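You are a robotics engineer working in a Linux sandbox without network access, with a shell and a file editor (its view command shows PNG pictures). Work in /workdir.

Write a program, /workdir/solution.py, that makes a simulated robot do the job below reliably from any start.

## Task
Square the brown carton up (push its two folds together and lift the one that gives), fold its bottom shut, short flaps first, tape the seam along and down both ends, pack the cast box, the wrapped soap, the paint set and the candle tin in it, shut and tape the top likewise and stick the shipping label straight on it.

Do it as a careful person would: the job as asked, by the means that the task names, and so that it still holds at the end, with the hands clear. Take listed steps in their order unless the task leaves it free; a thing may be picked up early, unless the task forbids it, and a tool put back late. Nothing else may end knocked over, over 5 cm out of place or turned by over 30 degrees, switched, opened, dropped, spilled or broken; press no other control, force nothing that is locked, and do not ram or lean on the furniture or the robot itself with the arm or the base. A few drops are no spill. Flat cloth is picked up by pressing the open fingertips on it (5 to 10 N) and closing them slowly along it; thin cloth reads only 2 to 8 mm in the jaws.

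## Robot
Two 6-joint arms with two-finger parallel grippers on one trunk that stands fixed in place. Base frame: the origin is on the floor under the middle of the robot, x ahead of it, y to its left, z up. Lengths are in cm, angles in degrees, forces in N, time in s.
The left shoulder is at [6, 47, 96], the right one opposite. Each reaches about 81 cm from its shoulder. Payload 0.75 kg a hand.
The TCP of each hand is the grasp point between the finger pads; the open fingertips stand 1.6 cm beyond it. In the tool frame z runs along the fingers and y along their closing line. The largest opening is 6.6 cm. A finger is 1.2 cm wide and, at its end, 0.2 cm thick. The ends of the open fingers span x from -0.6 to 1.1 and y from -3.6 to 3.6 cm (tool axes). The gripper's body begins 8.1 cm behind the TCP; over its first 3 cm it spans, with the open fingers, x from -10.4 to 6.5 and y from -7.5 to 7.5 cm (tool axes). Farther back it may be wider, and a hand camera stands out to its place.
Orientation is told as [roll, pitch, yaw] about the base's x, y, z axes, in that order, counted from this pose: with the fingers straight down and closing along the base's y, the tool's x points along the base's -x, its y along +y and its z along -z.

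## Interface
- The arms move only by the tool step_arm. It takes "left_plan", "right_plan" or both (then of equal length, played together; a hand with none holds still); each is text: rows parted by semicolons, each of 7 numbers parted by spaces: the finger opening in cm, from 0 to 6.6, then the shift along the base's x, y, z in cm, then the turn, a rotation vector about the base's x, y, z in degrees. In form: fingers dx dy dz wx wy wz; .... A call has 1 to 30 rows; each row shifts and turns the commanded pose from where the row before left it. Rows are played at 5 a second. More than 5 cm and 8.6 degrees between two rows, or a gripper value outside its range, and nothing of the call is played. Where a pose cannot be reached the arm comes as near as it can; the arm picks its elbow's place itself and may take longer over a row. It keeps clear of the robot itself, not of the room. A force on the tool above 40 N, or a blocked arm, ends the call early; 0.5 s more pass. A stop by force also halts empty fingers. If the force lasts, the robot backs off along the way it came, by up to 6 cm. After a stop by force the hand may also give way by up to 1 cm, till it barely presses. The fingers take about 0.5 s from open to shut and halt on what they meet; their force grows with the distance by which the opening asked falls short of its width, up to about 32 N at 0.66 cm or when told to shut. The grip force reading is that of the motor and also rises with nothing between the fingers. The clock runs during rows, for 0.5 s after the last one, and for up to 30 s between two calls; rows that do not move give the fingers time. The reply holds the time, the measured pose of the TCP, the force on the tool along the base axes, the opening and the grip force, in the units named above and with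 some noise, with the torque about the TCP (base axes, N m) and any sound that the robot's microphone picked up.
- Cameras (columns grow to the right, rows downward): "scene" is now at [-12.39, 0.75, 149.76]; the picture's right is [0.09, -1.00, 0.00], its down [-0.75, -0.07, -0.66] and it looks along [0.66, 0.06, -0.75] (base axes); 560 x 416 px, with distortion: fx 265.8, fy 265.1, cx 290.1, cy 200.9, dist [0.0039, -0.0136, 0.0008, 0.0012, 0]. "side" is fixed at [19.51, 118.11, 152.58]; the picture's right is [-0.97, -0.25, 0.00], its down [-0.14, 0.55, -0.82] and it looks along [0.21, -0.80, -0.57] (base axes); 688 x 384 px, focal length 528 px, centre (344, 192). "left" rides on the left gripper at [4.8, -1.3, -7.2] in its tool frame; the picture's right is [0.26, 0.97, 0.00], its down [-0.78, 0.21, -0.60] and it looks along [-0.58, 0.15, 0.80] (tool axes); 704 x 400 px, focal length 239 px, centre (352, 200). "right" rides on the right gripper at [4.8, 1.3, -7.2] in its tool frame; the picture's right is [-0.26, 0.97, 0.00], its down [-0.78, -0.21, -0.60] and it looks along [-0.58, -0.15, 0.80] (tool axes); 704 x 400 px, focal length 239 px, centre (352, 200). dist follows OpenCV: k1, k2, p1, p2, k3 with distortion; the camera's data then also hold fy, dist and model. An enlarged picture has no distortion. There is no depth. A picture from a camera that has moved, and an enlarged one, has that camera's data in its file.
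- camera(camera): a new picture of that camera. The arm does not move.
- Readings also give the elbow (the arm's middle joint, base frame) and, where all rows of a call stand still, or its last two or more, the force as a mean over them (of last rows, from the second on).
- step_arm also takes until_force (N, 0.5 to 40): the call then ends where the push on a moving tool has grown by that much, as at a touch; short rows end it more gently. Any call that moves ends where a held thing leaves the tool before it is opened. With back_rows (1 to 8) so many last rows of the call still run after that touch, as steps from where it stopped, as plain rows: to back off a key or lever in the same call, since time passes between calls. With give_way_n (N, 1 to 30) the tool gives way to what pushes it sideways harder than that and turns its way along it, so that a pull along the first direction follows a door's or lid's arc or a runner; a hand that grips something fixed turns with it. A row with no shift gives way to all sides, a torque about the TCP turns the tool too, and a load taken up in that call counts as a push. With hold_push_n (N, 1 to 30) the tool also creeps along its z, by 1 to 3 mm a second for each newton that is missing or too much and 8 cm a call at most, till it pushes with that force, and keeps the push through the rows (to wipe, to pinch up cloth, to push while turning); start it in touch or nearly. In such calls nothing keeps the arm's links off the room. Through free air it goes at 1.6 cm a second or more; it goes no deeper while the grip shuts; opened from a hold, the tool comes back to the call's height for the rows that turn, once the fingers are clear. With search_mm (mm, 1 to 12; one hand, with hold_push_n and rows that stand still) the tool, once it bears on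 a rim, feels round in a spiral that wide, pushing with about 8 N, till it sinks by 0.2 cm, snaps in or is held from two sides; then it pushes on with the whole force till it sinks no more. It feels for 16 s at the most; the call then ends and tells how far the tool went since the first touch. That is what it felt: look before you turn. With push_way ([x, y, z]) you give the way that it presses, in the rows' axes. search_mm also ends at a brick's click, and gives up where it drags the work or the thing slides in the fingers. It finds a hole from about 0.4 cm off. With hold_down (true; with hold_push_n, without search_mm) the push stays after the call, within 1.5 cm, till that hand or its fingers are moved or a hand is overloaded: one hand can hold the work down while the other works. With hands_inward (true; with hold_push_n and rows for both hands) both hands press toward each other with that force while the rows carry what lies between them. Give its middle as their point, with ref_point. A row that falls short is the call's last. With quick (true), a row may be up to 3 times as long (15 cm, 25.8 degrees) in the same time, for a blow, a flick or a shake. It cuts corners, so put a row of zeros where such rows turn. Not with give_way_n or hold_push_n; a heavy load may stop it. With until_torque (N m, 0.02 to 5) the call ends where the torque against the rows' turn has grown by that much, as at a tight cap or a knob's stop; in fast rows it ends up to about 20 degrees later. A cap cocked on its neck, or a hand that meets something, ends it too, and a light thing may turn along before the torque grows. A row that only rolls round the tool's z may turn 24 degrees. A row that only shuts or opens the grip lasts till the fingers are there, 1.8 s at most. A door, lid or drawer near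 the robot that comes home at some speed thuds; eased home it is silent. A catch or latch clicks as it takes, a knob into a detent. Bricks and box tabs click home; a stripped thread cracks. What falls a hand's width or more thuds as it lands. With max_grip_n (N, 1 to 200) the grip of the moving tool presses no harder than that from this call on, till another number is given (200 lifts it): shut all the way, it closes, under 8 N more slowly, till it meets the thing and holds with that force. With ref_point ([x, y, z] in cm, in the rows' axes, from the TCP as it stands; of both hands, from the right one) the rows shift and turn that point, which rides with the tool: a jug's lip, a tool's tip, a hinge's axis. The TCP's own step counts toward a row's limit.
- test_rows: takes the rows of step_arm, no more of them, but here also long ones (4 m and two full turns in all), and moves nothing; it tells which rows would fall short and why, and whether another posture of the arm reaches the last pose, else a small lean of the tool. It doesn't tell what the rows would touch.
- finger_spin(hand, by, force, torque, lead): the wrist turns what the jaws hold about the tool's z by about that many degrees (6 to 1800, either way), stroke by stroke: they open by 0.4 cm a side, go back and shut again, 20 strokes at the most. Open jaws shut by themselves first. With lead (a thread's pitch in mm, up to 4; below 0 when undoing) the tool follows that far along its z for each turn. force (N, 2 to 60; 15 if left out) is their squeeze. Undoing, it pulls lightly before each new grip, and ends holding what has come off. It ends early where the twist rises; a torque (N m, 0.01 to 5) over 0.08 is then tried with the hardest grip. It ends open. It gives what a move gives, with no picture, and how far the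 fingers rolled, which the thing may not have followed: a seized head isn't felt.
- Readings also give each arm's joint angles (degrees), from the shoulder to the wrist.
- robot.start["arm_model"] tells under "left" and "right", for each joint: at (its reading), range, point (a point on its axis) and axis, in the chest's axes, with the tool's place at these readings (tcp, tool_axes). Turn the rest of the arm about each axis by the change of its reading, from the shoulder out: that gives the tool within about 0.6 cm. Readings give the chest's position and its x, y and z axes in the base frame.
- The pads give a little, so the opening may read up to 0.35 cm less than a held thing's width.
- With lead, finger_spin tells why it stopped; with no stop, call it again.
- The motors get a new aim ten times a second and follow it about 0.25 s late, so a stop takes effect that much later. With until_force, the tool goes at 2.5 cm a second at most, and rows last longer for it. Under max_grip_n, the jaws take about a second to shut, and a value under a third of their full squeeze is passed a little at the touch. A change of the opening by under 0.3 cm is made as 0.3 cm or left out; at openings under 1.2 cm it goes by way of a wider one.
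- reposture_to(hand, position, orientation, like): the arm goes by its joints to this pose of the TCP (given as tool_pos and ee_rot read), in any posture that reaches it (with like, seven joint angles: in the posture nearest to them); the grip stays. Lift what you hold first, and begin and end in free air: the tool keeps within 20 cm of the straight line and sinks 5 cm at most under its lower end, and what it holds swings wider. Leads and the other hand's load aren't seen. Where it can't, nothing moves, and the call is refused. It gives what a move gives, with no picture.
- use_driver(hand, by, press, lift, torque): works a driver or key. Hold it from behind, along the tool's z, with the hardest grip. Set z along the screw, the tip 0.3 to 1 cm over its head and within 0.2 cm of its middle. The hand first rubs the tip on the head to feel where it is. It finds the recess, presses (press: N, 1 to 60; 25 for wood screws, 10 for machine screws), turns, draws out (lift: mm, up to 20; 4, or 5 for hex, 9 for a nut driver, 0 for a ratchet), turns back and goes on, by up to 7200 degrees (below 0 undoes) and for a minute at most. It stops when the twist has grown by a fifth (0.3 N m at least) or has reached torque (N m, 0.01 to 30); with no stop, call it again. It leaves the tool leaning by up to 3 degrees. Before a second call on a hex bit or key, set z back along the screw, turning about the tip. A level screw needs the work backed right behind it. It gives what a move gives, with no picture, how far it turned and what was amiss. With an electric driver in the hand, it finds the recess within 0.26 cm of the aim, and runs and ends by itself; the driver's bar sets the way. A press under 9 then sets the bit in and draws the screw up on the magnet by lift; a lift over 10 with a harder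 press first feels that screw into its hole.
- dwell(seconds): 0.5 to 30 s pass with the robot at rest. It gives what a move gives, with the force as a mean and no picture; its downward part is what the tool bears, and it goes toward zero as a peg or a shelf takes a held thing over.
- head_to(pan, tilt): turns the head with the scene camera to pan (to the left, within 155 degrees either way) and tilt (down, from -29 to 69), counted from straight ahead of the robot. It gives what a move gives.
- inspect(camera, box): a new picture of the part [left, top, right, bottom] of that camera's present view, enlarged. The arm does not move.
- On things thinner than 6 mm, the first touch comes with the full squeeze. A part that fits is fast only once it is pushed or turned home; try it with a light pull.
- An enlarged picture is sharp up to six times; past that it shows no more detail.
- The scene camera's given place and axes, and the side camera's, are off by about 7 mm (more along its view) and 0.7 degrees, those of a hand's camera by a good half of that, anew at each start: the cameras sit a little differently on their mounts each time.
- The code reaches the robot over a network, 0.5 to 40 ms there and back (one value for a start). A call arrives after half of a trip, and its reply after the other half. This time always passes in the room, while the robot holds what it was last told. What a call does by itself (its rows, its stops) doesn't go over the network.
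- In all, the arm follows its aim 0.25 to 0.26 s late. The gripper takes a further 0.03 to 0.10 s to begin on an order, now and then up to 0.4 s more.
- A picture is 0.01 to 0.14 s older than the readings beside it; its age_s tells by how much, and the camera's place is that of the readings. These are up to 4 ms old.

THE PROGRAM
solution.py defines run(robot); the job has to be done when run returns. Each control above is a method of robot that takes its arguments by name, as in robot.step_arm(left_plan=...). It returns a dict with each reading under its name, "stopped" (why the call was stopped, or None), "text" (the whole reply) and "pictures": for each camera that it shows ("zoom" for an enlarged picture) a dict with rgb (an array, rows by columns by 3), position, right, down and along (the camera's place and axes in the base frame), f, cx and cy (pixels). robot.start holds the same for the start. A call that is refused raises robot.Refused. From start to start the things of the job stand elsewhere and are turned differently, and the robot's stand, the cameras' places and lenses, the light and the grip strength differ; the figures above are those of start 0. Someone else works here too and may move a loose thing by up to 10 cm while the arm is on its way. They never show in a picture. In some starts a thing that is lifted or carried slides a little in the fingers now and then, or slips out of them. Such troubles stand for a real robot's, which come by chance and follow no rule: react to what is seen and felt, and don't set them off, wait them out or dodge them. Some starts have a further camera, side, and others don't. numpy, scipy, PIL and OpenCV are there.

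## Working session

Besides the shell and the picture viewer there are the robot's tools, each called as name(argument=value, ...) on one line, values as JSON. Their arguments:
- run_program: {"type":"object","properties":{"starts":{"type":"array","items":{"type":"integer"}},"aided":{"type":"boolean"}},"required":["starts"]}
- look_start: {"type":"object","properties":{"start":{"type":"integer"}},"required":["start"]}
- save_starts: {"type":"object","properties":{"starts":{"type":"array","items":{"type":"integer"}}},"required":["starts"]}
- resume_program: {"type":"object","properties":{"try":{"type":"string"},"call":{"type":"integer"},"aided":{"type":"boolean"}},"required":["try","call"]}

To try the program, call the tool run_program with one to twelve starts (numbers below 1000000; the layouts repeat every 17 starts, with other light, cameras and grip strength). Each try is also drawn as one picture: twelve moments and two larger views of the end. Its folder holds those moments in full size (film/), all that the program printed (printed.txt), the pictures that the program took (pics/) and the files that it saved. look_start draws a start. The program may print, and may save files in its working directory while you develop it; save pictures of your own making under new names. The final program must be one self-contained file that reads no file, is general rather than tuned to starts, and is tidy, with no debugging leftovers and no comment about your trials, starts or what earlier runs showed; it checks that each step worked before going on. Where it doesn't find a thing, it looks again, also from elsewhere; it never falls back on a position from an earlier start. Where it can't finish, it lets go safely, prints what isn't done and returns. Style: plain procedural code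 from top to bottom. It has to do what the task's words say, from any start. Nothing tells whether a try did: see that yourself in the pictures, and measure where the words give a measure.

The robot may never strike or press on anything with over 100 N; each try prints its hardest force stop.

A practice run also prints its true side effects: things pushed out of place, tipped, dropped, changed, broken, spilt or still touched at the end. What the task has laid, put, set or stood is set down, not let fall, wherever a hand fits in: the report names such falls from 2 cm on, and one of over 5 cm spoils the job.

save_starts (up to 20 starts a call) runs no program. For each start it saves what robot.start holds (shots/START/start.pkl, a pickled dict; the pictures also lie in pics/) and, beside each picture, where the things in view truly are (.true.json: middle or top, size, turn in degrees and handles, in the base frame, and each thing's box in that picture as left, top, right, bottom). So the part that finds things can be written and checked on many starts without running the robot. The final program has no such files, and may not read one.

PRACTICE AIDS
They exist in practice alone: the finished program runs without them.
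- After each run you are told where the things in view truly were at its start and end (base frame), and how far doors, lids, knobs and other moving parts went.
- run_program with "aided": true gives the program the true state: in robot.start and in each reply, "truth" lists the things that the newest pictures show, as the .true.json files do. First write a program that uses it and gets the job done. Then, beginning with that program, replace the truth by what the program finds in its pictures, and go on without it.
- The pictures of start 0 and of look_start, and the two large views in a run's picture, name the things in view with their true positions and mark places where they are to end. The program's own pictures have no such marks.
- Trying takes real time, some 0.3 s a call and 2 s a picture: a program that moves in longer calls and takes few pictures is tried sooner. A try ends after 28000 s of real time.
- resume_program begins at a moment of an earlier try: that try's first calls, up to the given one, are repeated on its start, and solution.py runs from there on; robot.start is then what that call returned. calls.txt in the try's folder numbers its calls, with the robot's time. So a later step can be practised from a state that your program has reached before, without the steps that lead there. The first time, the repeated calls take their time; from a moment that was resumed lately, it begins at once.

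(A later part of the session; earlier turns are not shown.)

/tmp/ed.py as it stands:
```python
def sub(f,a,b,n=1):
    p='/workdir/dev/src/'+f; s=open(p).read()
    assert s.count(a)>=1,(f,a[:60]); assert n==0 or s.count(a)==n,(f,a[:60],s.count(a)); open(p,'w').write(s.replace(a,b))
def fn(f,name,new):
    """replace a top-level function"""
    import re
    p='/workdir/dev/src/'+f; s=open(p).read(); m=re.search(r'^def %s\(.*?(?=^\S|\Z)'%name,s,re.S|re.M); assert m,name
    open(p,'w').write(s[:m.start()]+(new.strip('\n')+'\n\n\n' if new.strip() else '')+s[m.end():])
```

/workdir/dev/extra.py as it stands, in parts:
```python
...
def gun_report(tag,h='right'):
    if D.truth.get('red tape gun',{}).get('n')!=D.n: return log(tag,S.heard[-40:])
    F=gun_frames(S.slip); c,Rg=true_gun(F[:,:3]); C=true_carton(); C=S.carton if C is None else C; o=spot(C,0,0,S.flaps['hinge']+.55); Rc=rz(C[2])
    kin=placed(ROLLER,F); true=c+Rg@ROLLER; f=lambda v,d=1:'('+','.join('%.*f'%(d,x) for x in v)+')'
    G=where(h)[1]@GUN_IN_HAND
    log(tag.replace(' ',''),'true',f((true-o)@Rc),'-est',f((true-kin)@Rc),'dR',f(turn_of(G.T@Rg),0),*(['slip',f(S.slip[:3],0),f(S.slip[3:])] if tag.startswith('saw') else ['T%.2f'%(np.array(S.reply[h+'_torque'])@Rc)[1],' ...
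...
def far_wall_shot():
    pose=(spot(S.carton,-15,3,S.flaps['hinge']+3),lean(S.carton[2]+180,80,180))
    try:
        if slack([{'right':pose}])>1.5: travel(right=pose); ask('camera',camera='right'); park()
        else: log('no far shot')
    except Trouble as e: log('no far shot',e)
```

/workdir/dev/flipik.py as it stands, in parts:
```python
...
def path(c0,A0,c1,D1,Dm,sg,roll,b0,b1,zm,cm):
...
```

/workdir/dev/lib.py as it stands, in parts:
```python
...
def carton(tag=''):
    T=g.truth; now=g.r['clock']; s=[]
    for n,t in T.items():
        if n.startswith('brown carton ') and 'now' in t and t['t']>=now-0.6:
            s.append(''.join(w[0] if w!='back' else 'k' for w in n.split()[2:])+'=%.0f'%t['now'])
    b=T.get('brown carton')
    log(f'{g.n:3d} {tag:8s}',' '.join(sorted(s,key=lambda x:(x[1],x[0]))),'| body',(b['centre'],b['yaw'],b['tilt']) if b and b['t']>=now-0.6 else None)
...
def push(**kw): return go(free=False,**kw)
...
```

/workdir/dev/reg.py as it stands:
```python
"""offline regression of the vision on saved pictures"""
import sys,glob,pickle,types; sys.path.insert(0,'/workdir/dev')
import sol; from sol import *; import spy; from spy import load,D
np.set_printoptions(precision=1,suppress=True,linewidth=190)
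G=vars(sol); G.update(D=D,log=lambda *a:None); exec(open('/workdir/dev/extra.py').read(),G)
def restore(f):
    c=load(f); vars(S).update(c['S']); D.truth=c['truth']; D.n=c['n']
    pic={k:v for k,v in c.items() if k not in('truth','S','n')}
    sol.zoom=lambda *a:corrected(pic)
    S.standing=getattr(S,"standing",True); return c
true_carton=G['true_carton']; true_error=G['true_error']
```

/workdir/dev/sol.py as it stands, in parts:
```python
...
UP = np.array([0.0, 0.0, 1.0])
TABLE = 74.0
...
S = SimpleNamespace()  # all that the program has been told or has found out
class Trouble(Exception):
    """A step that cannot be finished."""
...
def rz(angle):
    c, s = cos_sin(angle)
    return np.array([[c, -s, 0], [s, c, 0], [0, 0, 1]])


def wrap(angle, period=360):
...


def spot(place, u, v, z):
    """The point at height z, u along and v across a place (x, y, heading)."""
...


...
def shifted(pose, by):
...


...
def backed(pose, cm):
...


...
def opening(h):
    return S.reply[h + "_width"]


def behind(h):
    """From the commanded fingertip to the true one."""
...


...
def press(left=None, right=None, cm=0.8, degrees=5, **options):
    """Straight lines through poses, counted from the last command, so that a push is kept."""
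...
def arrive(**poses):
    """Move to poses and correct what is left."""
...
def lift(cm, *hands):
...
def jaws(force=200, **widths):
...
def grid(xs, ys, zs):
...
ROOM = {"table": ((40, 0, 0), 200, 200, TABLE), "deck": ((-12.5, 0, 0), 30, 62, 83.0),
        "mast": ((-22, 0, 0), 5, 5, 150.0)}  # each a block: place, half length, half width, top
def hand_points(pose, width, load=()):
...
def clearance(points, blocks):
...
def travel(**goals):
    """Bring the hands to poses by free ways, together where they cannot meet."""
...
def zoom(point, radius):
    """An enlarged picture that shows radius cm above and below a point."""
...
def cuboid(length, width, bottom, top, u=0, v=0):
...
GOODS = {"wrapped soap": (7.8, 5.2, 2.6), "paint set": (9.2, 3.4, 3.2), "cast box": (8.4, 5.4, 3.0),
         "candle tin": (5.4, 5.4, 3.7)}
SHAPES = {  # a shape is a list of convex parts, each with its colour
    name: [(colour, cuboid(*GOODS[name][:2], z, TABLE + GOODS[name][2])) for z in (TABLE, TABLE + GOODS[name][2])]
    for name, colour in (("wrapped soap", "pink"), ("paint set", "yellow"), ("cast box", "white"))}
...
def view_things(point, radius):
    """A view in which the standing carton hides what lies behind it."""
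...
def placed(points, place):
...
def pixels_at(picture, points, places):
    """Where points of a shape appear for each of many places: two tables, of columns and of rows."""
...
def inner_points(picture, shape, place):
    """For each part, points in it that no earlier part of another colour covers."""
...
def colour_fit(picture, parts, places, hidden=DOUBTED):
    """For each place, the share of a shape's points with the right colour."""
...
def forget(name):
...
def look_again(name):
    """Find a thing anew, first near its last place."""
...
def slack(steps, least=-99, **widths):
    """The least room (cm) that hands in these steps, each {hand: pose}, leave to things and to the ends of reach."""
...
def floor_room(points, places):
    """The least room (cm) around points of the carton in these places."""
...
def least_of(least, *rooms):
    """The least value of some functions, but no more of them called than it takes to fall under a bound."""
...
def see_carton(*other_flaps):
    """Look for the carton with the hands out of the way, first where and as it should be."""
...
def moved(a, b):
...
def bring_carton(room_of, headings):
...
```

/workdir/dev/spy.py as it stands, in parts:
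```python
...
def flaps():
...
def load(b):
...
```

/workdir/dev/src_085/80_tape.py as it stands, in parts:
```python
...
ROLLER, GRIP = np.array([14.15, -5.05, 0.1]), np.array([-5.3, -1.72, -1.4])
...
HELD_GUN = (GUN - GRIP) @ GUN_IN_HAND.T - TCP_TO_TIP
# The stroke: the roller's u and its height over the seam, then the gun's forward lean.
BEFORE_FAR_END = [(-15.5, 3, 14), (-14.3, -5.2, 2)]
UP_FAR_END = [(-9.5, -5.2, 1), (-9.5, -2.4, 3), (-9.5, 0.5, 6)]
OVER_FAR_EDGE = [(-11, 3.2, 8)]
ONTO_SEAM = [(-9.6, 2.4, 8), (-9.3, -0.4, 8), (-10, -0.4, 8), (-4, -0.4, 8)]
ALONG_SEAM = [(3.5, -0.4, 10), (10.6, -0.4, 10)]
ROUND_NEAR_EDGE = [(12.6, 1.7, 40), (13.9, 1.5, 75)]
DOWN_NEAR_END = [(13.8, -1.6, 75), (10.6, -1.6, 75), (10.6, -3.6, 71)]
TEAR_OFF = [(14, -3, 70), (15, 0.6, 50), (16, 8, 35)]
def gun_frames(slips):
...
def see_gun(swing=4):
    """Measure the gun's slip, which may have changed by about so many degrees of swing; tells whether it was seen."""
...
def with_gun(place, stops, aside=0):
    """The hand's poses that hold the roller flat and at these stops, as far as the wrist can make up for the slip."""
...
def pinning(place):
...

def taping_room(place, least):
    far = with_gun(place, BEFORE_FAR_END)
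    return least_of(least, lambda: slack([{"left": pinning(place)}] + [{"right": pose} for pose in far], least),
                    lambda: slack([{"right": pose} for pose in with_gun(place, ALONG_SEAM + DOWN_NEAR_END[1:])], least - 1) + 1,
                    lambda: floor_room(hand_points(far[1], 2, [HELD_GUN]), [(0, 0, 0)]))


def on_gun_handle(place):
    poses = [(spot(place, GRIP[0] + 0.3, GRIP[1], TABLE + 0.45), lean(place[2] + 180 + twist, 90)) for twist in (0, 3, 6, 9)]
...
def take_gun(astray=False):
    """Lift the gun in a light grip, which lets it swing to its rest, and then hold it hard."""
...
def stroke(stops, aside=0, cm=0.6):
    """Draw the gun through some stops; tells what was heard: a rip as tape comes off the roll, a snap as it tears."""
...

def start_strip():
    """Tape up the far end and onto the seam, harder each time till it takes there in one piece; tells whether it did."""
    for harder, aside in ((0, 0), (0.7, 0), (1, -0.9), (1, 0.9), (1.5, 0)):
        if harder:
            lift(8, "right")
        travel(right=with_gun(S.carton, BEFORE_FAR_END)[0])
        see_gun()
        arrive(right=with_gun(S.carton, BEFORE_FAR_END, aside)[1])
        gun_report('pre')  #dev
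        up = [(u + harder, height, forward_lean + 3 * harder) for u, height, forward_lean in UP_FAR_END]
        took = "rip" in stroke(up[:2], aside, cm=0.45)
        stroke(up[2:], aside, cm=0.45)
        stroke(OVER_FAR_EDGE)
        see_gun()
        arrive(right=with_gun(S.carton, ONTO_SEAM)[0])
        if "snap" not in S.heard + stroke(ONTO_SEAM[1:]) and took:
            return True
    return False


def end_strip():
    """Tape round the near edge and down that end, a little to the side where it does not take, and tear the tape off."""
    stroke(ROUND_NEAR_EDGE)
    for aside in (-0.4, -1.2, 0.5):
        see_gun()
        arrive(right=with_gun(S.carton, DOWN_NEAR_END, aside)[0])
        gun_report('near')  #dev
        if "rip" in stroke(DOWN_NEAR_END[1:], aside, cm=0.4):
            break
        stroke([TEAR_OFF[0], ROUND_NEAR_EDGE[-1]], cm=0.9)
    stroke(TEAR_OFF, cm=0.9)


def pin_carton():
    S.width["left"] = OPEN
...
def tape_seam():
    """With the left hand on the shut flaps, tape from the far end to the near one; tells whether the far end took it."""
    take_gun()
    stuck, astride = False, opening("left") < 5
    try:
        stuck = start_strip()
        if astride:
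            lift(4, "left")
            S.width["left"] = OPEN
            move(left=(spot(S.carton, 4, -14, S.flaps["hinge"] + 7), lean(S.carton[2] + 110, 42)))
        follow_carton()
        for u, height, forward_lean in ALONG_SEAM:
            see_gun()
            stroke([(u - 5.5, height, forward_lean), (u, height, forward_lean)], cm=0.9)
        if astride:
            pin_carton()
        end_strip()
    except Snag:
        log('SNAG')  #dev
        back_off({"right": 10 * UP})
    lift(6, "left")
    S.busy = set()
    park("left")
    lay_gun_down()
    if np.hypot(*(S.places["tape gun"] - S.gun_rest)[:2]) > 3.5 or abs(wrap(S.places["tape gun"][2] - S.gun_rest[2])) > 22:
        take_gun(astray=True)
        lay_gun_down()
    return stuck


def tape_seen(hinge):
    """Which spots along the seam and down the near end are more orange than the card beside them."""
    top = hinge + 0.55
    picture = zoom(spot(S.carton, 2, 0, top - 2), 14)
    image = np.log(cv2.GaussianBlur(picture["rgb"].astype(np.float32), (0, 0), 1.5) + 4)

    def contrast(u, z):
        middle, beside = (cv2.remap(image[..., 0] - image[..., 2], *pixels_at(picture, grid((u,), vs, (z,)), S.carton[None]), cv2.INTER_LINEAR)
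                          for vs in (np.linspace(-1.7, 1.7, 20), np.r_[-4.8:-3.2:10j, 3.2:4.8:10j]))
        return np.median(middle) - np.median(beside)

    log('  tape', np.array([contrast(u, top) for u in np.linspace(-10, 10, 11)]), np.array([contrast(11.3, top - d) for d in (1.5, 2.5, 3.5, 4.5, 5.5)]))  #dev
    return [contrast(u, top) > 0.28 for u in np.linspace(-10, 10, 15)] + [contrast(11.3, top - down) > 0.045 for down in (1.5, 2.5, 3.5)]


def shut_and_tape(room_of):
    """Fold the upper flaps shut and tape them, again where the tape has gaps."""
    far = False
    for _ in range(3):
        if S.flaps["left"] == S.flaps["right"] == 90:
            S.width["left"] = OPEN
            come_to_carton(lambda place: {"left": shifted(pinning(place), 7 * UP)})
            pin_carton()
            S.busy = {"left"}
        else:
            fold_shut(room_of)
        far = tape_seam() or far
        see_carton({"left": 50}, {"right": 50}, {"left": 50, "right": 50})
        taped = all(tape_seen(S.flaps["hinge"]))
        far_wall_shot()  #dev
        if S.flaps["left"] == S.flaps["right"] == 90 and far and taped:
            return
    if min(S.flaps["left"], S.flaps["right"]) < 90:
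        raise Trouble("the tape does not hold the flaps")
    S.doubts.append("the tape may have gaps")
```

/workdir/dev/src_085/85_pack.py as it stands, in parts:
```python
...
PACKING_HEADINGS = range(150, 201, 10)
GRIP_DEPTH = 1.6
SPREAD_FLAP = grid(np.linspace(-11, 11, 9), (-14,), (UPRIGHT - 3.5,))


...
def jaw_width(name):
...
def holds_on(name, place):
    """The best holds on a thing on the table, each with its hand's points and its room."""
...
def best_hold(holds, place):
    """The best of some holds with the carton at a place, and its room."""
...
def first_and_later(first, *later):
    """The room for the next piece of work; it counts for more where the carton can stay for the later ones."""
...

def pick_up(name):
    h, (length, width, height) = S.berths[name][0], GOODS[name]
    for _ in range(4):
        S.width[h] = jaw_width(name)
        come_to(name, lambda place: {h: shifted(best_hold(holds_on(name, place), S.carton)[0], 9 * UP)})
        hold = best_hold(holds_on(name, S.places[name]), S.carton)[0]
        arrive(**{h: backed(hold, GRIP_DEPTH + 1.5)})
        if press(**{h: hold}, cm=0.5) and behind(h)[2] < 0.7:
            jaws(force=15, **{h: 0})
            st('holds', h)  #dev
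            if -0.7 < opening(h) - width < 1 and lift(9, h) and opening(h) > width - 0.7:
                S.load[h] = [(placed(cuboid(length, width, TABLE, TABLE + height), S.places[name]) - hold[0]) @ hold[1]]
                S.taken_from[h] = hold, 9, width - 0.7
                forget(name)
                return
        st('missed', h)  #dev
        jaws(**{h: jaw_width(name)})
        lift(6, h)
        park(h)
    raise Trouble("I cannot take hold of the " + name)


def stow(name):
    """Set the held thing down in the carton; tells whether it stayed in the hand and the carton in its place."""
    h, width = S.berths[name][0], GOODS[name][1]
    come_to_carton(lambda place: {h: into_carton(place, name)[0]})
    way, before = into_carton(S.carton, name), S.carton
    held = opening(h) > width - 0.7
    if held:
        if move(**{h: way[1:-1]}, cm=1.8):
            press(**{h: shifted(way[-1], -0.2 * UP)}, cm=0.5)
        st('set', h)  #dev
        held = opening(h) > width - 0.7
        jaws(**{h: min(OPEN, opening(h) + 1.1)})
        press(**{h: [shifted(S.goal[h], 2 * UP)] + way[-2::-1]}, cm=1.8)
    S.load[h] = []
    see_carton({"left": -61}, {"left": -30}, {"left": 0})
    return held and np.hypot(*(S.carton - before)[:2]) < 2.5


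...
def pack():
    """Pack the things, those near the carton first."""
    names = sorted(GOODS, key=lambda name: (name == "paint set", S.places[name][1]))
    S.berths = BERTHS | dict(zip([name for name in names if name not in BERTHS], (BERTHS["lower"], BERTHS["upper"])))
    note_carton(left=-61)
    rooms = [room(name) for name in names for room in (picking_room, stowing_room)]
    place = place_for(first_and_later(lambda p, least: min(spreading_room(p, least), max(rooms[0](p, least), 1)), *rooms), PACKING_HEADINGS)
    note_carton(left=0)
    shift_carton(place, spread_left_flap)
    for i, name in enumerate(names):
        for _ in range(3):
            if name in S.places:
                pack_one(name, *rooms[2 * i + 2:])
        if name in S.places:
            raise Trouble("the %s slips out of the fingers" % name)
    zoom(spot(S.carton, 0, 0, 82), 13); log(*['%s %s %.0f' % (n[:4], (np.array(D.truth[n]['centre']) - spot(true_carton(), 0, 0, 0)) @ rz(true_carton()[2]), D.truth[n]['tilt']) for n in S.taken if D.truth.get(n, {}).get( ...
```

```bash
cd /workdir; ls runs | grep 085; ./lgs 085_start232 4 4 | cut -c1-200; cat /tmp/w1.py
```

```text
085_start221
085_start222
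085_start223
085_start224
085_start226
085_start228
085_start229
085_start231
085_start232
085_start233
085_start236
085_start237
 88 == 4 shutting and taping the bottom t=179 wall=443
 88 chose [ 34.5 -4.5 160. ] room 2.0
 90 carton [34.64 0.06 89.5 ] [ 0.29 -0.04 -0.5 ] 0.92 | (26.7,0.1,86.4) -90 90
 93 pinched l e(-0.6,-0.0,-0.2) F(5,-6,0) w0.3 r e(-0.1,-0.2,-0.4) F(-1,3,4) w0.3 | (26.6,0.2,86.4) -90 90
 94 shifted l e(-0.2,0.4,-0.2) F(1,-2,3) w0.3 r e(-0.1,-0.3,-0.3) F(0,2,4) w0.3 | (31.3,-11.2,86.5) -23 90
 98 carton [ 34.36 -4.14 157.06] [0.17 0.12 0.06] 0.93 0 0 0 | (31.2,-11.3,86.4) -23 90
 99 chose [ 34.36 -4.14 157.06] room 1.8
101 carton [ 34.36 -4.2 157.44] [0.17 0.06 0.44] 0.84 | (31.2,-11.3,86.4) -23 90
103 130 l e(0.2,0.1,-0.1) F(6,-8,2) r e(-0.4,0.0,0.2) F(-8,-7,2) lbf=129 rbf=129 | (30.8,-11.0,86.4) -22 90
107 creased l e(-0.3,0.1,-0.0) F(4,-8,1) w1.0 r e(-0.0,-0.2,0.1) F(-6,-6,-0) w1.1 lbf=168 rbf=167 | (30.8,-11.1,86.5) -23 90
113 carton [ 34.1 -4.02 156.69] [ 0.41 0.04 -0.31] 0.97 | (30.7,-11.1,86.4) -23 90
115 long l(35.2,-2.9,91.7) e(0.2,-0.3,1.4) F(2,-1,14) r(34.2,-5.2,91.5) e(0.5,0.5,1.3) F(3,1,12) | (30.8,-10.9,86.4) -23 90
119 held l(27.4,-1.1,91.6) e(-0.1,0.1,1.5) F(-2,-2,13) w3.2 | (30.8,-11.0,86.4) -23 90
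120 carton [ 34.16 -3.94 157.35] [0.37 0.02 0.35] 0.79 | (30.8,-11.0,86.4) -23 90
123 again tape gun [ 44.13 -37.58 15.27] err [ 0.03 0.32 -0.73] 0.91
126 gun r e(-0.1,0.0,-0.2) F(0,-1,5) w2.4 | (30.8,-11.0,86.4) -23 90
129 saw0.80 true (-32.3,22.5,-6.8) -est (0.1,0.3,-0.0) dR (-5,-3,2) slip (-5,-3,2) (0.3,-0.0,0.2)
132 saw0.62 true (-14.0,1.0,2.4) -est (1.0,0.2,0.3) dR (-6,-3,1) slip (-6,-2,3) (0.4,0.0,0.2)
133 pre true (-13.4,-0.2,-4.9) -est (1.1,0.1,0.4) dR (-6,-3,1) T-0.17 C (0.0,0.0,0.0) 
134 ! stroke<start_strip ['heard: rip']
134 (-9.5,-2.4,3) true (-12.4,0.2,-3.2) -est (-0.6,0.2,0.2) dR (-7,-2,6) T0.70 C (0.0,0.0,0.0) r
135 ! stroke<start_strip ['heard: rip']
135 (-9.5,0.5,6) true (-12.1,0.0,0.2) -est (-0.7,0.3,0.3) dR (-6,-3,6) T0.48 C (0.0,0.0,0.0) r
136 (-11,3.2,8) true (-11.8,-0.3,3.4) -est (-0.4,0.3,0.3) dR (-7,-2,5) T-0.09 C (0.0,0.0,0.0) 
137 saw0.56 true (-12.1,-0.5,3.4) -est (0.9,0.2,0.4) dR (-7,-2,5) slip (-6,-2,6) (0.5,-0.0,0.1)
140 ! stroke<start_strip ['heard: rip']
140 (-4,-0.4,8) true (-3.1,0.3,1.1) -est (1.3,0.9,0.3) dR (-8,-4,4) T-0.13 C (-0.4,-0.0,-0.4) r
143 carton [ 34.28 -4. 157.35] [ 0.49 -0.04 0.35] 0.94 | (30.8,-11.0,86.4) -23 90
144 saw0.55 true (-3.0,0.4,1.1) -est (1.0,0.3,0.4) dR (-8,-4,4) slip (-6,-4,5) (0.7,0.1,0.1)
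145 ! stroke<tape_seam ['heard: snap']
145 (3.5,-0.4,10) true (4.2,-0.2,1.1) -est (1.1,0.4,0.4) dR (-7,-5,4) T-0.09 C (-0.5,0.0,-0.4) s
146 saw0.59 true (4.2,-0.2,1.1) -est (0.1,-0.0,-0.4) dR (-7,-5,4) slip (-7,-5,2) (-0.1,0.1,0.1)
147 ! stroke<tape_seam ['heard: rip, rip']
147 (10.6,-0.4,10) true (10.2,-0.6,1.1) -est (0.2,0.1,-0.4) dR (-5,-5,4) T-0.06 C (-0.5,0.0,-0.4) rr
149 pinned l e(-0.3,-0.4,1.5) F(2,-2,15) | (30.8,-11.0,86.4) -23 90
151 (13.9,1.5,75) true (14.1,-0.2,1.7) -est (0.4,0.3,-0.9) dR (-5,-6,0) T-0.46 C (-0.5,0.0,-0.4) 
152 saw0.74 true (14.1,-0.2,1.7) -est (0.5,0.3,0.4) dR (-5,-6,0) slip (-5,-6,-0) (0.5,-0.1,0.3)
153 near true (13.4,-0.4,-1.2) -est (0.4,0.4,0.4) dR (-5,-6,1) T-0.47 C (-0.5,0.0,-0.4) 
154 ! stroke<end_strip ['heard: rip']
154 (10.6,-3.6,71) true (12.4,0.5,-5.2) -est (1.4,1.5,-1.1) dR (-2,-10,-4) T-0.77 C (-0.5,0.0,-0.4) r
155 ! stroke<end_strip ['heard: snap']
155 (16,8,35) true (18.0,0.7,7.1) -est (2.3,1.6,-0.4) dR (-2,-10,-5) T-0.24 C (-0.5,0.0,-0.4) s
163 again tape gun [ 43.53 -38.28 25.38] err [ 0.03 0.32 -0.62] 0.93
165 carton [ 34.28 -4.06 157.54] [ 0.49 -0.1 0.54] 0.95 95 90 90 | (30.8,-11.0,86.4) -23 90
165 carton [ 34.28 -4.06 157.54] [ 0.49 -0.1 0.54] 0.87 95 50 90 | (30.8,-11.0,86.4) -23 90
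165 carton [ 34.16 -4. 157.6 ] [ 0.37 -0.04 0.6 ] 0.88 95 90 50 | (30.8,-11.0,86.4) -23 90
165 carton [ 34.3 -4.06 157.54] [ 0.51 -0.1 0.54] 0.83 95 50 50 | (30.8,-11.0,86.4) -23 90
167 tape [ 0.7 0.67 -0.01 -0.01 -0.02 -0.01 -0. 0.29 0.54 0.52 0.49] [0.34 0.26 0.19 0.15 0.12]
172 carton [ 34.14 -4. 157.73] [ 0.35 -0.04 0.73] 0.97 | (30.8,-11.0,86.4) -23 90
174 pinned l e(-0.3,-0.4,1.5) F(2,-2,12) | (30.8,-11.0,86.4) -23 90
176 again tape gun [ 43.53 -38.28 25.33] err [ 0.03 0.32 -0.67] 0.91
179 gun r e(-0.2,0.0,-0.1) F(0,-2,6) w2.2 | (30.8,-11.0,86.4) -23 90
182 saw0.71 true (-32.6,23.2,-6.9) -est (0.5,-0.1,0.5) dR (-5,-3,1) slip (-3,-2,0) (0.8,-0.0,0.2)
185 saw0.65 true (-15.0,0.3,2.7) -est (0.9,0.1,0.3) dR (-4,-2,1) slip (-4,-2,2) (0.6,0.0,0.1)
187 pre true (-13.7,-0.7,-5.1) -est (1.0,-0.2,0.5) dR (0,-2,1) T-0.09 C (-0.5,0.1,-0.5) s
188 ! stroke<start_strip ['heard: rip']
188 (-9.5,-2.4,3) true (-12.8,-0.3,-3.1) -est (-1.0,0.1,0.2) dR (-5,-2,7) T0.70 C (-0.5,0.1,-0.5) r
189 ! stroke<start_strip ['heard: rip']
189 (-9.5,0.5,6) true (-12.0,-0.9,0.4) -est (-0.8,0.1,0.2) dR (-3,-2,6) T0.31 C (-0.5,0.1,-0.5) r
190 (-11,3.2,8) true (-11.2,-1.3,3.5) -est (0.5,-0.1,0.2) dR (-2,-1,2) T-0.10 C (-0.5,0.1,-0.5) 
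191 saw0.55 true (-11.2,-1.3,3.5) -est (1.1,-0.1,0.4) dR (-2,-1,2) slip (-3,-2,4) (0.7,0.0,0.1)
195 (-4,-0.4,8) true (-3.3,-0.4,1.1) -est (1.3,0.2,0.4) dR (-3,-2,2) T-0.15 C (-0.5,0.1,-0.5) 
196 carton [ 34.28 -4.06 157.49] [ 0.49 -0.1 0.49] 0.91 | (30.8,-11.0,86.4) -23 90
197 saw0.70 true (-3.3,-0.4,1.1) -est (0.6,0.1,0.1) dR (-3,-2,2) slip (-2,-2,2) (0.4,0.1,0.1)
198 ! stroke<tape_seam ['heard: snap, rip']
198 (3.5,-0.4,10) true (3.3,-0.5,1.1) -est (0.5,0.2,0.0) dR (-2,-2,2) T-0.07 C (-0.5,0.1,-0.5) sr
199 saw0.75 true (3.3,-0.5,1.1) -est (1.0,0.2,0.3) dR (-2,-2,2) slip (-2,-2,3) (0.7,0.1,0.2)
200 (10.6,-0.4,10) true (10.9,-0.2,1.5) -est (0.9,0.3,0.3) dR (-4,-2,3) T-0.17 C (-0.5,0.1,-0.5) 
201 ! stroke<end_strip ['heard: snap']
202 (13.9,1.5,75) true (14.6,-0.3,2.6) -est (1.0,0.4,-0.6) dR (-2,-2,1) T-0.51 C (-0.5,0.1,-0.5) s
203 saw0.76 true (14.6,-0.3,2.6) -est (0.4,0.3,0.2) dR (-2,-2,1) slip (-2,-2,1) (0.5,-0.1,0.2)
204 near true (13.6,-0.3,-1.4) -est (0.5,0.2,0.1) dR (-2,-1,1) T-0.45 C (-0.5,0.1,-0.5) s
205 ! stroke<end_strip ['heard: rip']
205 (10.6,-3.6,71) true (12.6,0.5,-4.8) -est (1.2,1.3,-0.9) dR (-0,-5,-2) T-0.65 C (0.1,-0.2,0.5) r
206 ! stroke<end_strip ['heard: snap']
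206 (16,8,35) true (18.0,0.2,7.3) -est (1.6,1.2,-0.3) dR (0,-5,-2) T-0.26 C (0.1,-0.2,0.5) s
214 again tape gun [ 43.55 -38.44 20.92] err [ 0.05 0.26 -0.08] 0.91
216 carton [ 34.84 -4.3 158.74] [0.47 0.01 0.74] 0.96 95 90 90 | (31.5,-11.4,86.4) -22 90
216 carton [ 34.9 -4.3 158.55] [0.53 0.01 0.55] 0.87 95 50 90 | (31.5,-11.4,86.4) -22 90
216 carton [ 34.9 -4.26 158.12] [0.53 0.05 0.12] 0.90 95 90 50 | (31.5,-11.4,86.4) -22 90
216 carton [ 34.88 -4.26 158.12] [0.51 0.05 0.12] 0.83 95 50 50 | (31.5,-11.4,86.4) -22 90
218 tape [ 0.7 0.68 -0.01 -0.01 -0.02 0.05 0.36 0.36 0.55 0.52 0.49] [0.32 0.27 0.22 0.17 0.14]
223 carton [ 34.78 -4.24 158.74] [0.41 0.07 0.74] 0.96 | (31.5,-11.4,86.4) -22 90
225 pinned l e(-0.2,-0.3,1.5) F(5,-4,13) | (31.5,-11.4,86.4) -22 90
227 again tape gun [ 43.55 -38.44 20.81] err [ 0.05 0.26 -0.19] 0.91
230 gun r e(-0.1,-0.2,-0.1) F(0,0,4) w2.2 | (31.5,-11.4,86.4) -22 90
233 saw0.78 true (-31.7,25.1,-7.2) -est (0.7,0.0,0.2) dR (-1,-1,1) slip (-0,-2,0) (0.8,0.0,0.1)
236 saw0.58 true (-14.9,0.4,1.4) -est (0.9,0.1,0.2) dR (-1,-1,1) slip (-1,-1,2) (0.5,0.1,0.1)
239 pre true (-13.8,-1.1,-4.4) -est (1.0,0.1,0.4) dR (1,-2,1) T-0.03 C (-0.5,-0.0,-0.7) s
240 ! stroke<start_strip ['heard: rip']
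240 (-9.5,-2.4,3) true (-12.8,-0.4,-2.9) -est (-0.9,0.1,0.2) dR (-0,-2,6) T0.76 C (-0.5,-0.0,-0.7) r
241 ! stroke<start_strip ['heard: rip']
241 (-9.5,0.5,6) true (-11.9,-1.2,0.5) -est (-0.8,-0.0,0.1) dR (0,-1,6) T0.31 C (-0.5,-0.0,-0.7) r
242 (-11,3.2,8) true (-11.3,-1.0,3.8) -est (0.4,0.2,0.1) dR (-3,-1,2) T-0.11 C (-0.5,-0.0,-0.7) 
243 saw0.68 true (-11.3,-1.0,3.8) -est (1.1,0.2,0.4) dR (-3,-1,2) slip (-2,-1,4) (0.8,0.0,0.1)
246 ! stroke<start_strip ['heard: rip, rip']
246 (-4,-0.4,8) true (-3.2,-0.7,1.2) -est (1.1,0.1,0.5) dR (-0,-2,2) T-0.18 C (-0.5,-0.0,-0.7) rr
247 carton [ 34.84 -4.3 158.74] [0.47 0.01 0.74] 0.93 | (31.5,-11.4,86.4) -22 90
248 saw0.70 true (-3.1,-0.6,1.2) -est (0.9,-0.1,0.4) dR (-0,-2,2) slip (-1,-2,3) (0.8,0.0,0.0)
249 ! stroke<tape_seam ['heard: rip']
249 (3.5,-0.4,10) true (3.8,-0.4,1.2) -est (0.9,0.1,0.4) dR (-1,-2,2) T-0.13 C (-0.5,-0.0,-0.7) r
250 saw0.76 true (3.8,-0.4,1.2) -est (0.9,0.1,0.4) dR (-1,-2,2) slip (-1,-2,3) (0.7,0.1,0.2)
251 ! stroke<tape_seam ['heard: snap']
251 (10.6,-0.4,10) true (11.1,-0.4,1.2) -est (0.9,0.1,0.3) dR (-0,-2,2) T-0.18 C (-0.5,-0.0,-0.7) s
253 (13.9,1.5,75) true (14.5,-0.4,2.2) -est (0.9,0.2,-0.4) dR (-2,-1,1) T-0.49 C (-0.5,-0.0,-0.7) 
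254 saw0.68 true (14.5,-0.4,2.2) -est (0.4,0.1,0.3) dR (-2,-1,1) slip (-1,-2,1) (0.5,0.0,0.2)
255 near true (13.5,-0.4,-1.1) -est (0.4,0.2,0.3) dR (-1,-2,1) T-0.46 C (-0.5,-0.0,-0.7) 
256 ! stroke<end_strip ['heard: rip, rip']
256 (10.6,-3.6,71) true (12.4,-0.4,-4.7) -est (0.9,0.7,-0.7) dR (0,-4,-2) T-0.70 C (0.2,-0.3,1.3) rr
257 ! stroke<end_strip ['heard: snap']
257 (16,8,35) true (17.9,-0.4,7.4) -est (1.6,0.8,-0.3) dR (-0,-4,-2) T-0.26 C (0.2,-0.3,1.3) s
265 again tape gun [ 43.43 -38.28 22.38] err [ 0.03 0.22 -0.62] 0.92
267 carton [ 35.48 -4.6 160.37] [0.46 0.01 0.37] 0.97 95 90 90 | (32.4,-11.8,86.4) -20 90
267 carton [ 35.54 -4.66 159.99] [ 0.52 -0.05 -0.01] 0.88 95 50 90 | (32.4,-11.8,86.4) -20 90
267 carton [ 35.5 -4.64 159.62] [ 0.48 -0.03 -0.38] 0.85 95 90 50 | (32.4,-11.8,86.4) -20 90
267 carton [ 35.5 -4.74 159.3 ] [ 0.48 -0.13 -0.7 ] 0.77 95 50 50 | (32.4,-11.8,86.4) -20 90
269 tape [0.71 0.69 0.67 0.66 0.59 0.09 0.3 0.44 0.56 0.53 0.5 ] [0.4 0.31 0.23 0.18 0.14]
272 == 5 turning it over t=609 wall=1491
import sys; sys.path.insert(0,'/workdir/dev')
from reg import *
tiles=[]
for f in sorted(glob.glob('runs/%s*/my/*tape_seen-shut*.png'%sys.argv[1])):
    c=restore(f); p=corrected({k:v for k,v in c.items() if k not in('truth','S','n')}); top=S.flaps['hinge']+.55
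    vs=np.linspace(-8,8,160); zs=top+np.linspace(0.6,-10.4,110)
    P=np.array([(11.25,v,z) for z in zs for v in vs]); uv=project(p,placed(P,S.carton)).astype(np.float32).reshape(110,160,2)
    t=cv2.remap(c['rgb'],uv[...,0],uv[...,1],cv2.INTER_LINEAR)
    image=np.log(cv2.GaussianBlur(c['rgb'].astype(np.float32),(0,0),1.5)+4); out=[]
    for d in (1.5,2.5,3.5,4.5):
        def m(v0,v1):
            q=project(p,placed(grid((11.3,),np.linspace(v0,v1,12),(top-d,)),S.carton)).astype(np.float32)
            return np.median(cv2.remap(image,q[None,:,0],q[None,:,1],cv2.INTER_LINEAR)[0],axis=0)
        out.append(np.abs(m(-1.7,1.7)-(m(-4.6,-3.2)+m(3.2,4.6))/2).max())
    print(f[14:17],f[21:24],'top' if top<85 else 'bot',np.round(out,2).tolist())
    t=np.clip(t*(120/np.median(t[20:60,:,0])),0,255).astype(np.uint8)[:,:,::-1].copy(); t=cv2.resize(t,None,fx=1.5,fy=1.5)
    cv2.putText(t,f[14:17]+' '+f[21:24],(2,160),0,0.45,(0,255,255),1); tiles.append(t)
while len(tiles)%6: tiles.append(0*tiles[0])
cv2.imwrite('v/a.png',np.vstack([np.hstack(tiles[i:i+6]) for i in range(0,len(tiles),6)]))
```

```bash
cd /workdir/dev; cat ed.py; cat > /tmp/e1.py <<'EOF'
from ed import *
f='80_tape.py'
sub(f,'''BEFORE_FAR_END = [(-15.5, 3, 14), (-14.3, -5.2, 2)]
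UP_FAR_END = [(-9.5, -5.2, 1), (-9.5, -2.4, 3), (-9.5, 0.5, 6)]''','''BEFORE_FAR_END = [(-15.5, 3, 14), (-14.3, -4.8, 2)]
UP_FAR_END = [(-9.1, -4.8, 2), (-9.1, -2.2, 4), (-9.3, 0.5, 7)]''')
sub(f,'''ONTO_SEAM = [(-9.6, 2.4, 8), (-9.3, -0.4, 8), (-10, -0.4, 8), (-4, -0.4, 8)]
ALONG_SEAM = [(3.5, -0.4, 10), (10.6, -0.4, 10)]''','''ONTO_SEAM = [(-9.6, 2.4, 8), (-9.3, -0.8, 8)]
ALONG_SEAM = [(-10, -4), (-2, 3.5), (5, 10.9)]''')
sub(f,'''DOWN_NEAR_END = [(13.8, -1.6, 75), (10.6, -1.6, 75), (10.6, -3.6, 71)]''','''DOWN_NEAR_END = [(13.8, -1.1, 75), (10.6, -1.1, 75), (10.6, -3.6, 71)]''')
fn(f,'taping_room','''def taping_room(place, least):
    """The room for the stroke; it counts for less where the gun comes to rest on the robot's deck at the near end."""
    far, near = with_gun(place, BEFORE_FAR_END), with_gun(place, [(3.5, 0, 10), (11, 0, 10)] + DOWN_NEAR_END[1:])
    return least_of(least, lambda: max(clearance(hand_points(near[-1], 2, [HELD_GUN]), [ROOM["deck"]]) / 2 + 2, 0.8),
                    lambda: slack([{"left": pinning(place)}] + [{"right": pose} for pose in far], least),
                    lambda: slack([{"right": pose} for pose in near], least - 1) + 1,
                    lambda: floor_room(hand_points(far[1], 2, [HELD_GUN]), [(0, 0, 0)]))
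''')
sub(f,'''def start_strip():''','''def along_seam(us):
    """Draw the roller, which has come down on the seam, along it with a firm push."""
    height = placed(ROLLER, gun_frames(S.slip))[2] - S.flaps["hinge"] - 0.55
    return stroke([(u, np.clip(height - 1.9, -1.6, 0.2), 9) for u in us], cm=0.8)


def start_strip():''')
sub(f,'((0, 0), (0.7, 0), (1, -0.9), (1, 0.9), (1.5, 0))','((0, 0), (0.5, 0), (0.7, -0.9), (0.7, 0.9), (1.1, 0))')
sub(f,'''S.heard + stroke(ONTO_SEAM[1:]) and took''','''S.heard + stroke(ONTO_SEAM[1:]) + along_seam(ALONG_SEAM[0]) and took''')
fn(f,'end_strip','''def end_strip():
    """Tape round the near edge and down that end, to one side if need be, and tear the tape off; tells whether it took."""
    stroke(ROUND_NEAR_EDGE)
    for aside in (-0.4, -1.2, 0.5):
        see_gun()
        arrive(right=with_gun(S.carton, DOWN_NEAR_END, aside)[0])
        gun_report('near')  #dev
        took = "rip" in stroke(DOWN_NEAR_END[1:], aside, cm=0.4)
        if took:
            break
        stroke([TEAR_OFF[0], ROUND_NEAR_EDGE[-1]], cm=0.9)
    stroke(TEAR_OFF, cm=0.9)
    return took
''')
sub(f,'''tells whether the far end took it."""
    take_gun()
    stuck, astride = False, opening("left") < 5
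    try:
        stuck = start_strip()''','''tells whether each end took it."""
    take_gun()
    ends, astride = np.zeros(2, bool), opening("left") < 5
    try:
        ends[0] = start_strip()''')
sub(f,'''        for u, height, forward_lean in ALONG_SEAM:
            see_gun()
            stroke([(u - 5.5, height, forward_lean), (u, height, forward_lean)], cm=0.9)
''','''        for us in ALONG_SEAM[1:]:
            see_gun()
            along_seam(us)
''')
sub(f,'''        end_strip()
    except''','''        ends[1] = end_strip()
    except''')
sub(f,'    return stuck\n','    return ends\n')
fn(f,'tape_seen','''def tape_seen(hinge):
    """Which spots along the seam are more orange than the card beside them, and which down the near end differ from it."""
    top = hinge + 0.55
    picture = zoom(spot(S.carton, 2, 0, top - 2), 14)
    image = np.log(cv2.GaussianBlur(picture["rgb"].astype(np.float32), (0, 0), 1.5) + 4)

    def contrast(u, z):
        lines = [pixels_at(picture, grid((u,), np.linspace(*vs, 12), (z,)), S.carton[None]) for vs in ((-1.7, 1.7), (-4.6, -3.2), (3.2, 4.6))]
        middle, left, right = (np.median(cv2.remap(image, *line, cv2.INTER_LINEAR)[0], axis=0) for line in lines)
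        return middle - (left + right) / 2

    log('  tape', np.array([contrast(u, top) @ (1, 0, -1) for u in np.linspace(-10, 10, 11)]), np.array([np.abs(contrast(11.3, top - d)).max() for d in (1.5, 2.5, 3.5, 4.5, 5.5)]))  #dev
    return ([contrast(u, top) @ (1, 0, -1) > 0.28 for u in np.linspace(-10, 10, 15)]
            + [np.abs(contrast(11.3, top - down)).max() > 0.055 for down in (1.5, 2.5)])
''')
sub(f,'    far = False\n','    ends = np.zeros(2, bool)\n')
sub(f,'        far = tape_seam() or far\n','        ends |= tape_seam()\n')
sub(f,'and far and taped','and ends.all() and taped')
sub(f,'        far_wall_shot()  #dev\n','')

f='85_pack.py'
fn(f,'pick_up','''def pick_up(name):
    """Take a thing off the table; tells whether it had stayed in its place and is now held."""
    h, (length, width, height), before = S.berths[name][0], GOODS[name], S.places[name]
    S.width[h] = jaw_width(name)
    tip, axes = best_hold(holds_on(name, before), S.carton)[0]
    travel(**{h: (tip + 9 * UP, axes)})
    look_again(name)
    hold = spot(S.places[name], 0, 0, tip[2]), rz(wrap(S.places[name][2] - before[2], 180)) @ axes
    if not moved(S.places[name], before):
        if arrive(**{h: backed(hold, GRIP_DEPTH + 1.5)}) and press(**{h: hold}, cm=0.5) and behind(h)[2] < 0.7:
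            jaws(force=15, **{h: 0})
            st('holds', h)  #dev
            if -0.7 < opening(h) - width < 1 and lift(9, h) and opening(h) > width - 0.7:
                S.load[h] = [(placed(cuboid(length, width, TABLE, TABLE + height), S.places[name]) - hold[0]) @ hold[1]]
                S.taken_from[h] = hold, 9, width - 0.7
                forget(name)
                return True
        st('missed', h)  #dev
        jaws(**{h: jaw_width(name)})
        press(**{h: shifted(hold, 9 * UP)}, cm=2)
    see_carton(*SPRUNG_BACK)
    look_again(name)
    return False
''')
sub(f,'''    see_carton({"left": -61}, {"left": -30}, {"left": 0})''','''    see_carton(*SPRUNG_BACK)''')
sub(f,'''GRIP_DEPTH = 1.6
''','''GRIP_DEPTH = 1.6
SPRUNG_BACK = [{"left": angle} for angle in (-61, -30, 0)]
''')
sub(f,'''        pick_up(name)
        bring_carton(first_and_later(stowing, *later), PACKING_HEADINGS)
    else:
        bring_carton(lambda place, least: min(picking(place, least), stowing(place, least)), PACKING_HEADINGS)
        pick_up(name)
    if not stow(name):''','''        held = pick_up(name)
        if held:
            bring_carton(first_and_later(stowing, *later), PACKING_HEADINGS)
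    else:
        bring_carton(lambda place, least: min(picking(place, least), stowing(place, least)), PACKING_HEADINGS)
        held = pick_up(name)
    if held and not stow(name):''')
sub(f,'''        for _ in range(3):
            if name in S.places:''','''        for _ in range(6):
            if name in S.places:''')
sub(f,'raise Trouble("the %s slips out of the fingers" % name)','raise Trouble("I cannot pack the " + name)')
EOF
python3 /tmp/e1.py 2>&1 || (cp /tmp/e1.py e1tmp.py; python3 e1tmp.py; rm e1tmp.py); cd ..; ./build; python3 dev/lint.py; cat /tmp/p2.py; python3 mont.py v/a.png 2 560 runs/085_start229/my/029*.png runs/085_start229/my/031*.png; ./lgs 085_start229 1 1
```

```text
def sub(f,a,b,n=1):
    p='/workdir/dev/src/'+f; s=open(p).read()
    assert s.count(a)>=1,(f,a[:60]); assert n==0 or s.count(a)==n,(f,a[:60],s.count(a)); open(p,'w').write(s.replace(a,b))
def fn(f,name,new):
    """replace a top-level function"""
    import re
    p='/workdir/dev/src/'+f; s=open(p).read(); m=re.search(r'^def %s\(.*?(?=^\S|\Z)'%name,s,re.S|re.M); assert m,name
    open(p,'w').write(s[:m.start()]+(new.strip('\n')+'\n\n\n' if new.strip() else '')+s[m.end():])
undefined set() unused set()
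import sys; sys.path.insert(0,'/workdir/dev')
from world import *
OUT=[]
def shift(place,meanwhile=None):
    note_carton(place); OUT.append('>%s%.1f'%(str(place.round(0).astype(int)).replace(' ',',').replace(',,',','),ROOMS[-1]))
    if meanwhile: note_carton(left=-61)
def pick(name):
    h=S.berths[name][0]; hold,room=best_hold(holds_on(name,S.places[name]),S.carton); length,width,height=GOODS[name]
    S.load[h]=[(placed(cuboid(length, width, TABLE, TABLE + height), S.places[name]) - hold[0]) @ hold[1]]
    OUT.append('%s(%.1f t%.0f'%(name[:3],room,np.degrees(np.arcsin(hold[1][2,1])))); forget(name)
def stow_(name):
    OUT.append('%.1f)'%stowing_room(name)(S.carton,-9)); S.load={h:[] for h in HANDS}; return True
sol.clear_of_trunk=lambda h,p: hand_points(p,6)[16:,0].min()>18.2
sol.shift_carton=shift; sol.pick_up=pick; sol.stow=stow_
for s in map(int,sys.argv[1:]):
    setup(s); t0=time.time(); S.flaps=dict(hinge=BOTTOM_UP,short=0,left=0,right=0); OUT.clear()
    note_carton(np.array([36+6*(s==0),-5,100.])); cl=place_for(closing_room,range(145,176,5)); r4=ROOMS[-1]
    note_carton(cl,short=95,left=90,right=90); S.flaps['hinge']=UPRIGHT; m,e,d=plan_turning(); rf=ROOMS[-2:]
    note_carton(upright_place(e),short=0,left=0,right=0); pack()
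    fin=place_for(finishing_room,range(145,176,5))
    print(s,'close',cl,'%.1f'%r4,'flip %.1f %.1f'%tuple(rf),*OUT,'fin',fin,'%.1f'%ROOMS[-1],'t%.0f'%(time.time()-t0),flush=True)
 27 == 1 finding the things t=34 wall=107
 28 table (18, np.float64(63.0)) -13.5 None
 29 saw feeder [ 51.15 20.49 -29.9 ] 0.95 
 29 saw candle tin [19.21 29.73 0. ] 0.45 err [-29.49 -8.07 -0. ]
 29 saw wrapped soap [26.84 15.77 49.79] 1.0 err [-0.76 0.17 -0.21]
 29 saw cast box [25.36 30.99 5.67] 0.99 err [-0.84 0.29 0.67]
 31 saw feeder [ 51.15 20.49 -29.6 ] 0.94 
 31 saw candle tin [19.15 29.91 0. ] 0.45 err [-29.55 -7.89 -0. ]
 31 saw wrapped soap [26.84 15.77 49.79] 1.0 err [-0.76 0.17 -0.21]
 31 saw cast box [25.36 30.99 5.67] 0.99 err [-0.84 0.29 0.67]
 31 FAILED Trouble('I do not find the candle tin') | (36.1,-4.5,74.2) -97 0 
```

View /workdir/v/a.png

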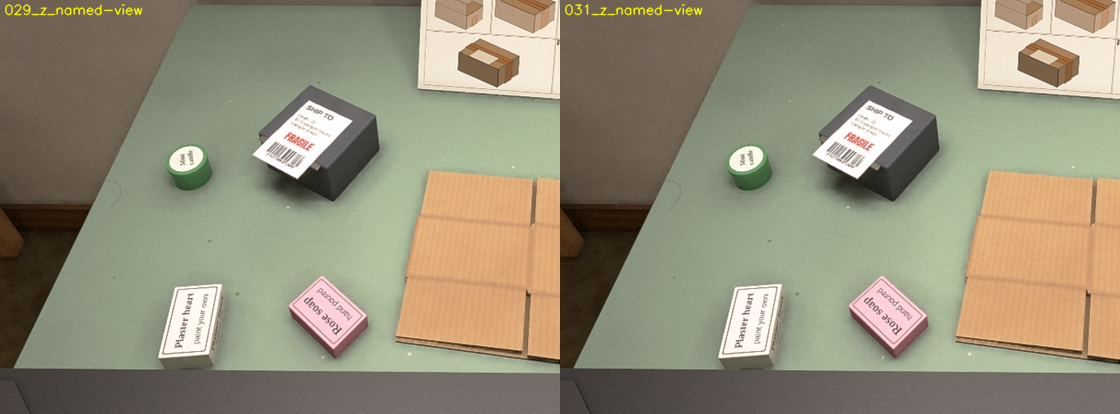

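```bash
cd /workdir; cat dev/reg.py; cat > /tmp/t1.py <<'EOF'
import sys; sys.path.insert(0,'/workdir/dev')
from reg import *
f=glob.glob('runs/085_start229/my/029*.png')[0]
c=restore(f); p=view_things((40,24,76),27)
print(S.table_tone)
pal=np.zeros((256,3),np.uint8); pal[:9]=[(120,160,120),(255,255,255),(200,150,255),(0,255,255),(0,200,0),(60,120,180),(0,140,255),(0,0,255),(40,40,40)]; pal[255]=(255,0,0)
cv2.imwrite('v/a.png',np.hstack([c['rgb'][:,:,::-1],pal[p['colours']]]))
t=np.array([48.7,37.8,0]); 
for d in ((0,0,0),(-.8,.2,0)):
    print([ (col,float(colour_fit(p,[(col,pts)],(t+d)[None])[0]),len(pts)) for col,pts in inner_points(p,SHAPES['candle tin'],t+d)])
    print([ (col,float(colour_fit(p,[(col,pts)],(t+d)[None])[0]),len(pts)) for col,pts in inner_points(p,SHAPES['candle tin'],np.array([41.5,24,0]))])
image = np.log(cv2.GaussianBlur(c["rgb"].astype(np.float32), (0, 0), 1) + 8)
tones = np.dstack([image[..., 0] - image[..., 1], image[..., 2] - image[..., 1], image[..., 1]])-S.table_tone
for xy in ((195,182),(185,180),(205,175),(178,160),(197,153)): print(tones[xy[1],xy[0]])
EOF
python3 /tmp/t1.py
```

```text
"""offline regression of the vision on saved pictures"""
import sys,glob,pickle,types; sys.path.insert(0,'/workdir/dev')
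import sol; from sol import *; import spy; from spy import load,D
np.set_printoptions(precision=1,suppress=True,linewidth=190)
G=vars(sol); G.update(D=D,log=lambda *a:None); exec(open('/workdir/dev/extra.py').read(),G)
def restore(f):
    c=load(f); vars(S).update(c['S']); D.truth=c['truth']; D.n=c['n']
    pic={k:v for k,v in c.items() if k not in('truth','S','n')}
    sol.zoom=lambda *a:corrected(pic)
    S.standing=getattr(S,"standing",True); return c
true_carton=G['true_carton']; true_error=G['true_error']
[-0.1 -0.2  5.1]
[('white', 0.612500011920929, 80), ('green', 0.692307710647583, 39)]
[('white', 0.612500011920929, 80), ('green', 0.6774193644523621, 31)]
[('white', 0.762499988079071, 80), ('green', 0.9230769276618958, 39)]
[('white', 0.762499988079071, 80), ('green', 0.9032257795333862, 31)]
[-0.3 -0.3 -0.5]
[-0.3 -0.3 -0.5]
[-0.3 -0.3 -0.5]
[0.1 0.1 0.4]
[0.1 0.1 0.4]
```

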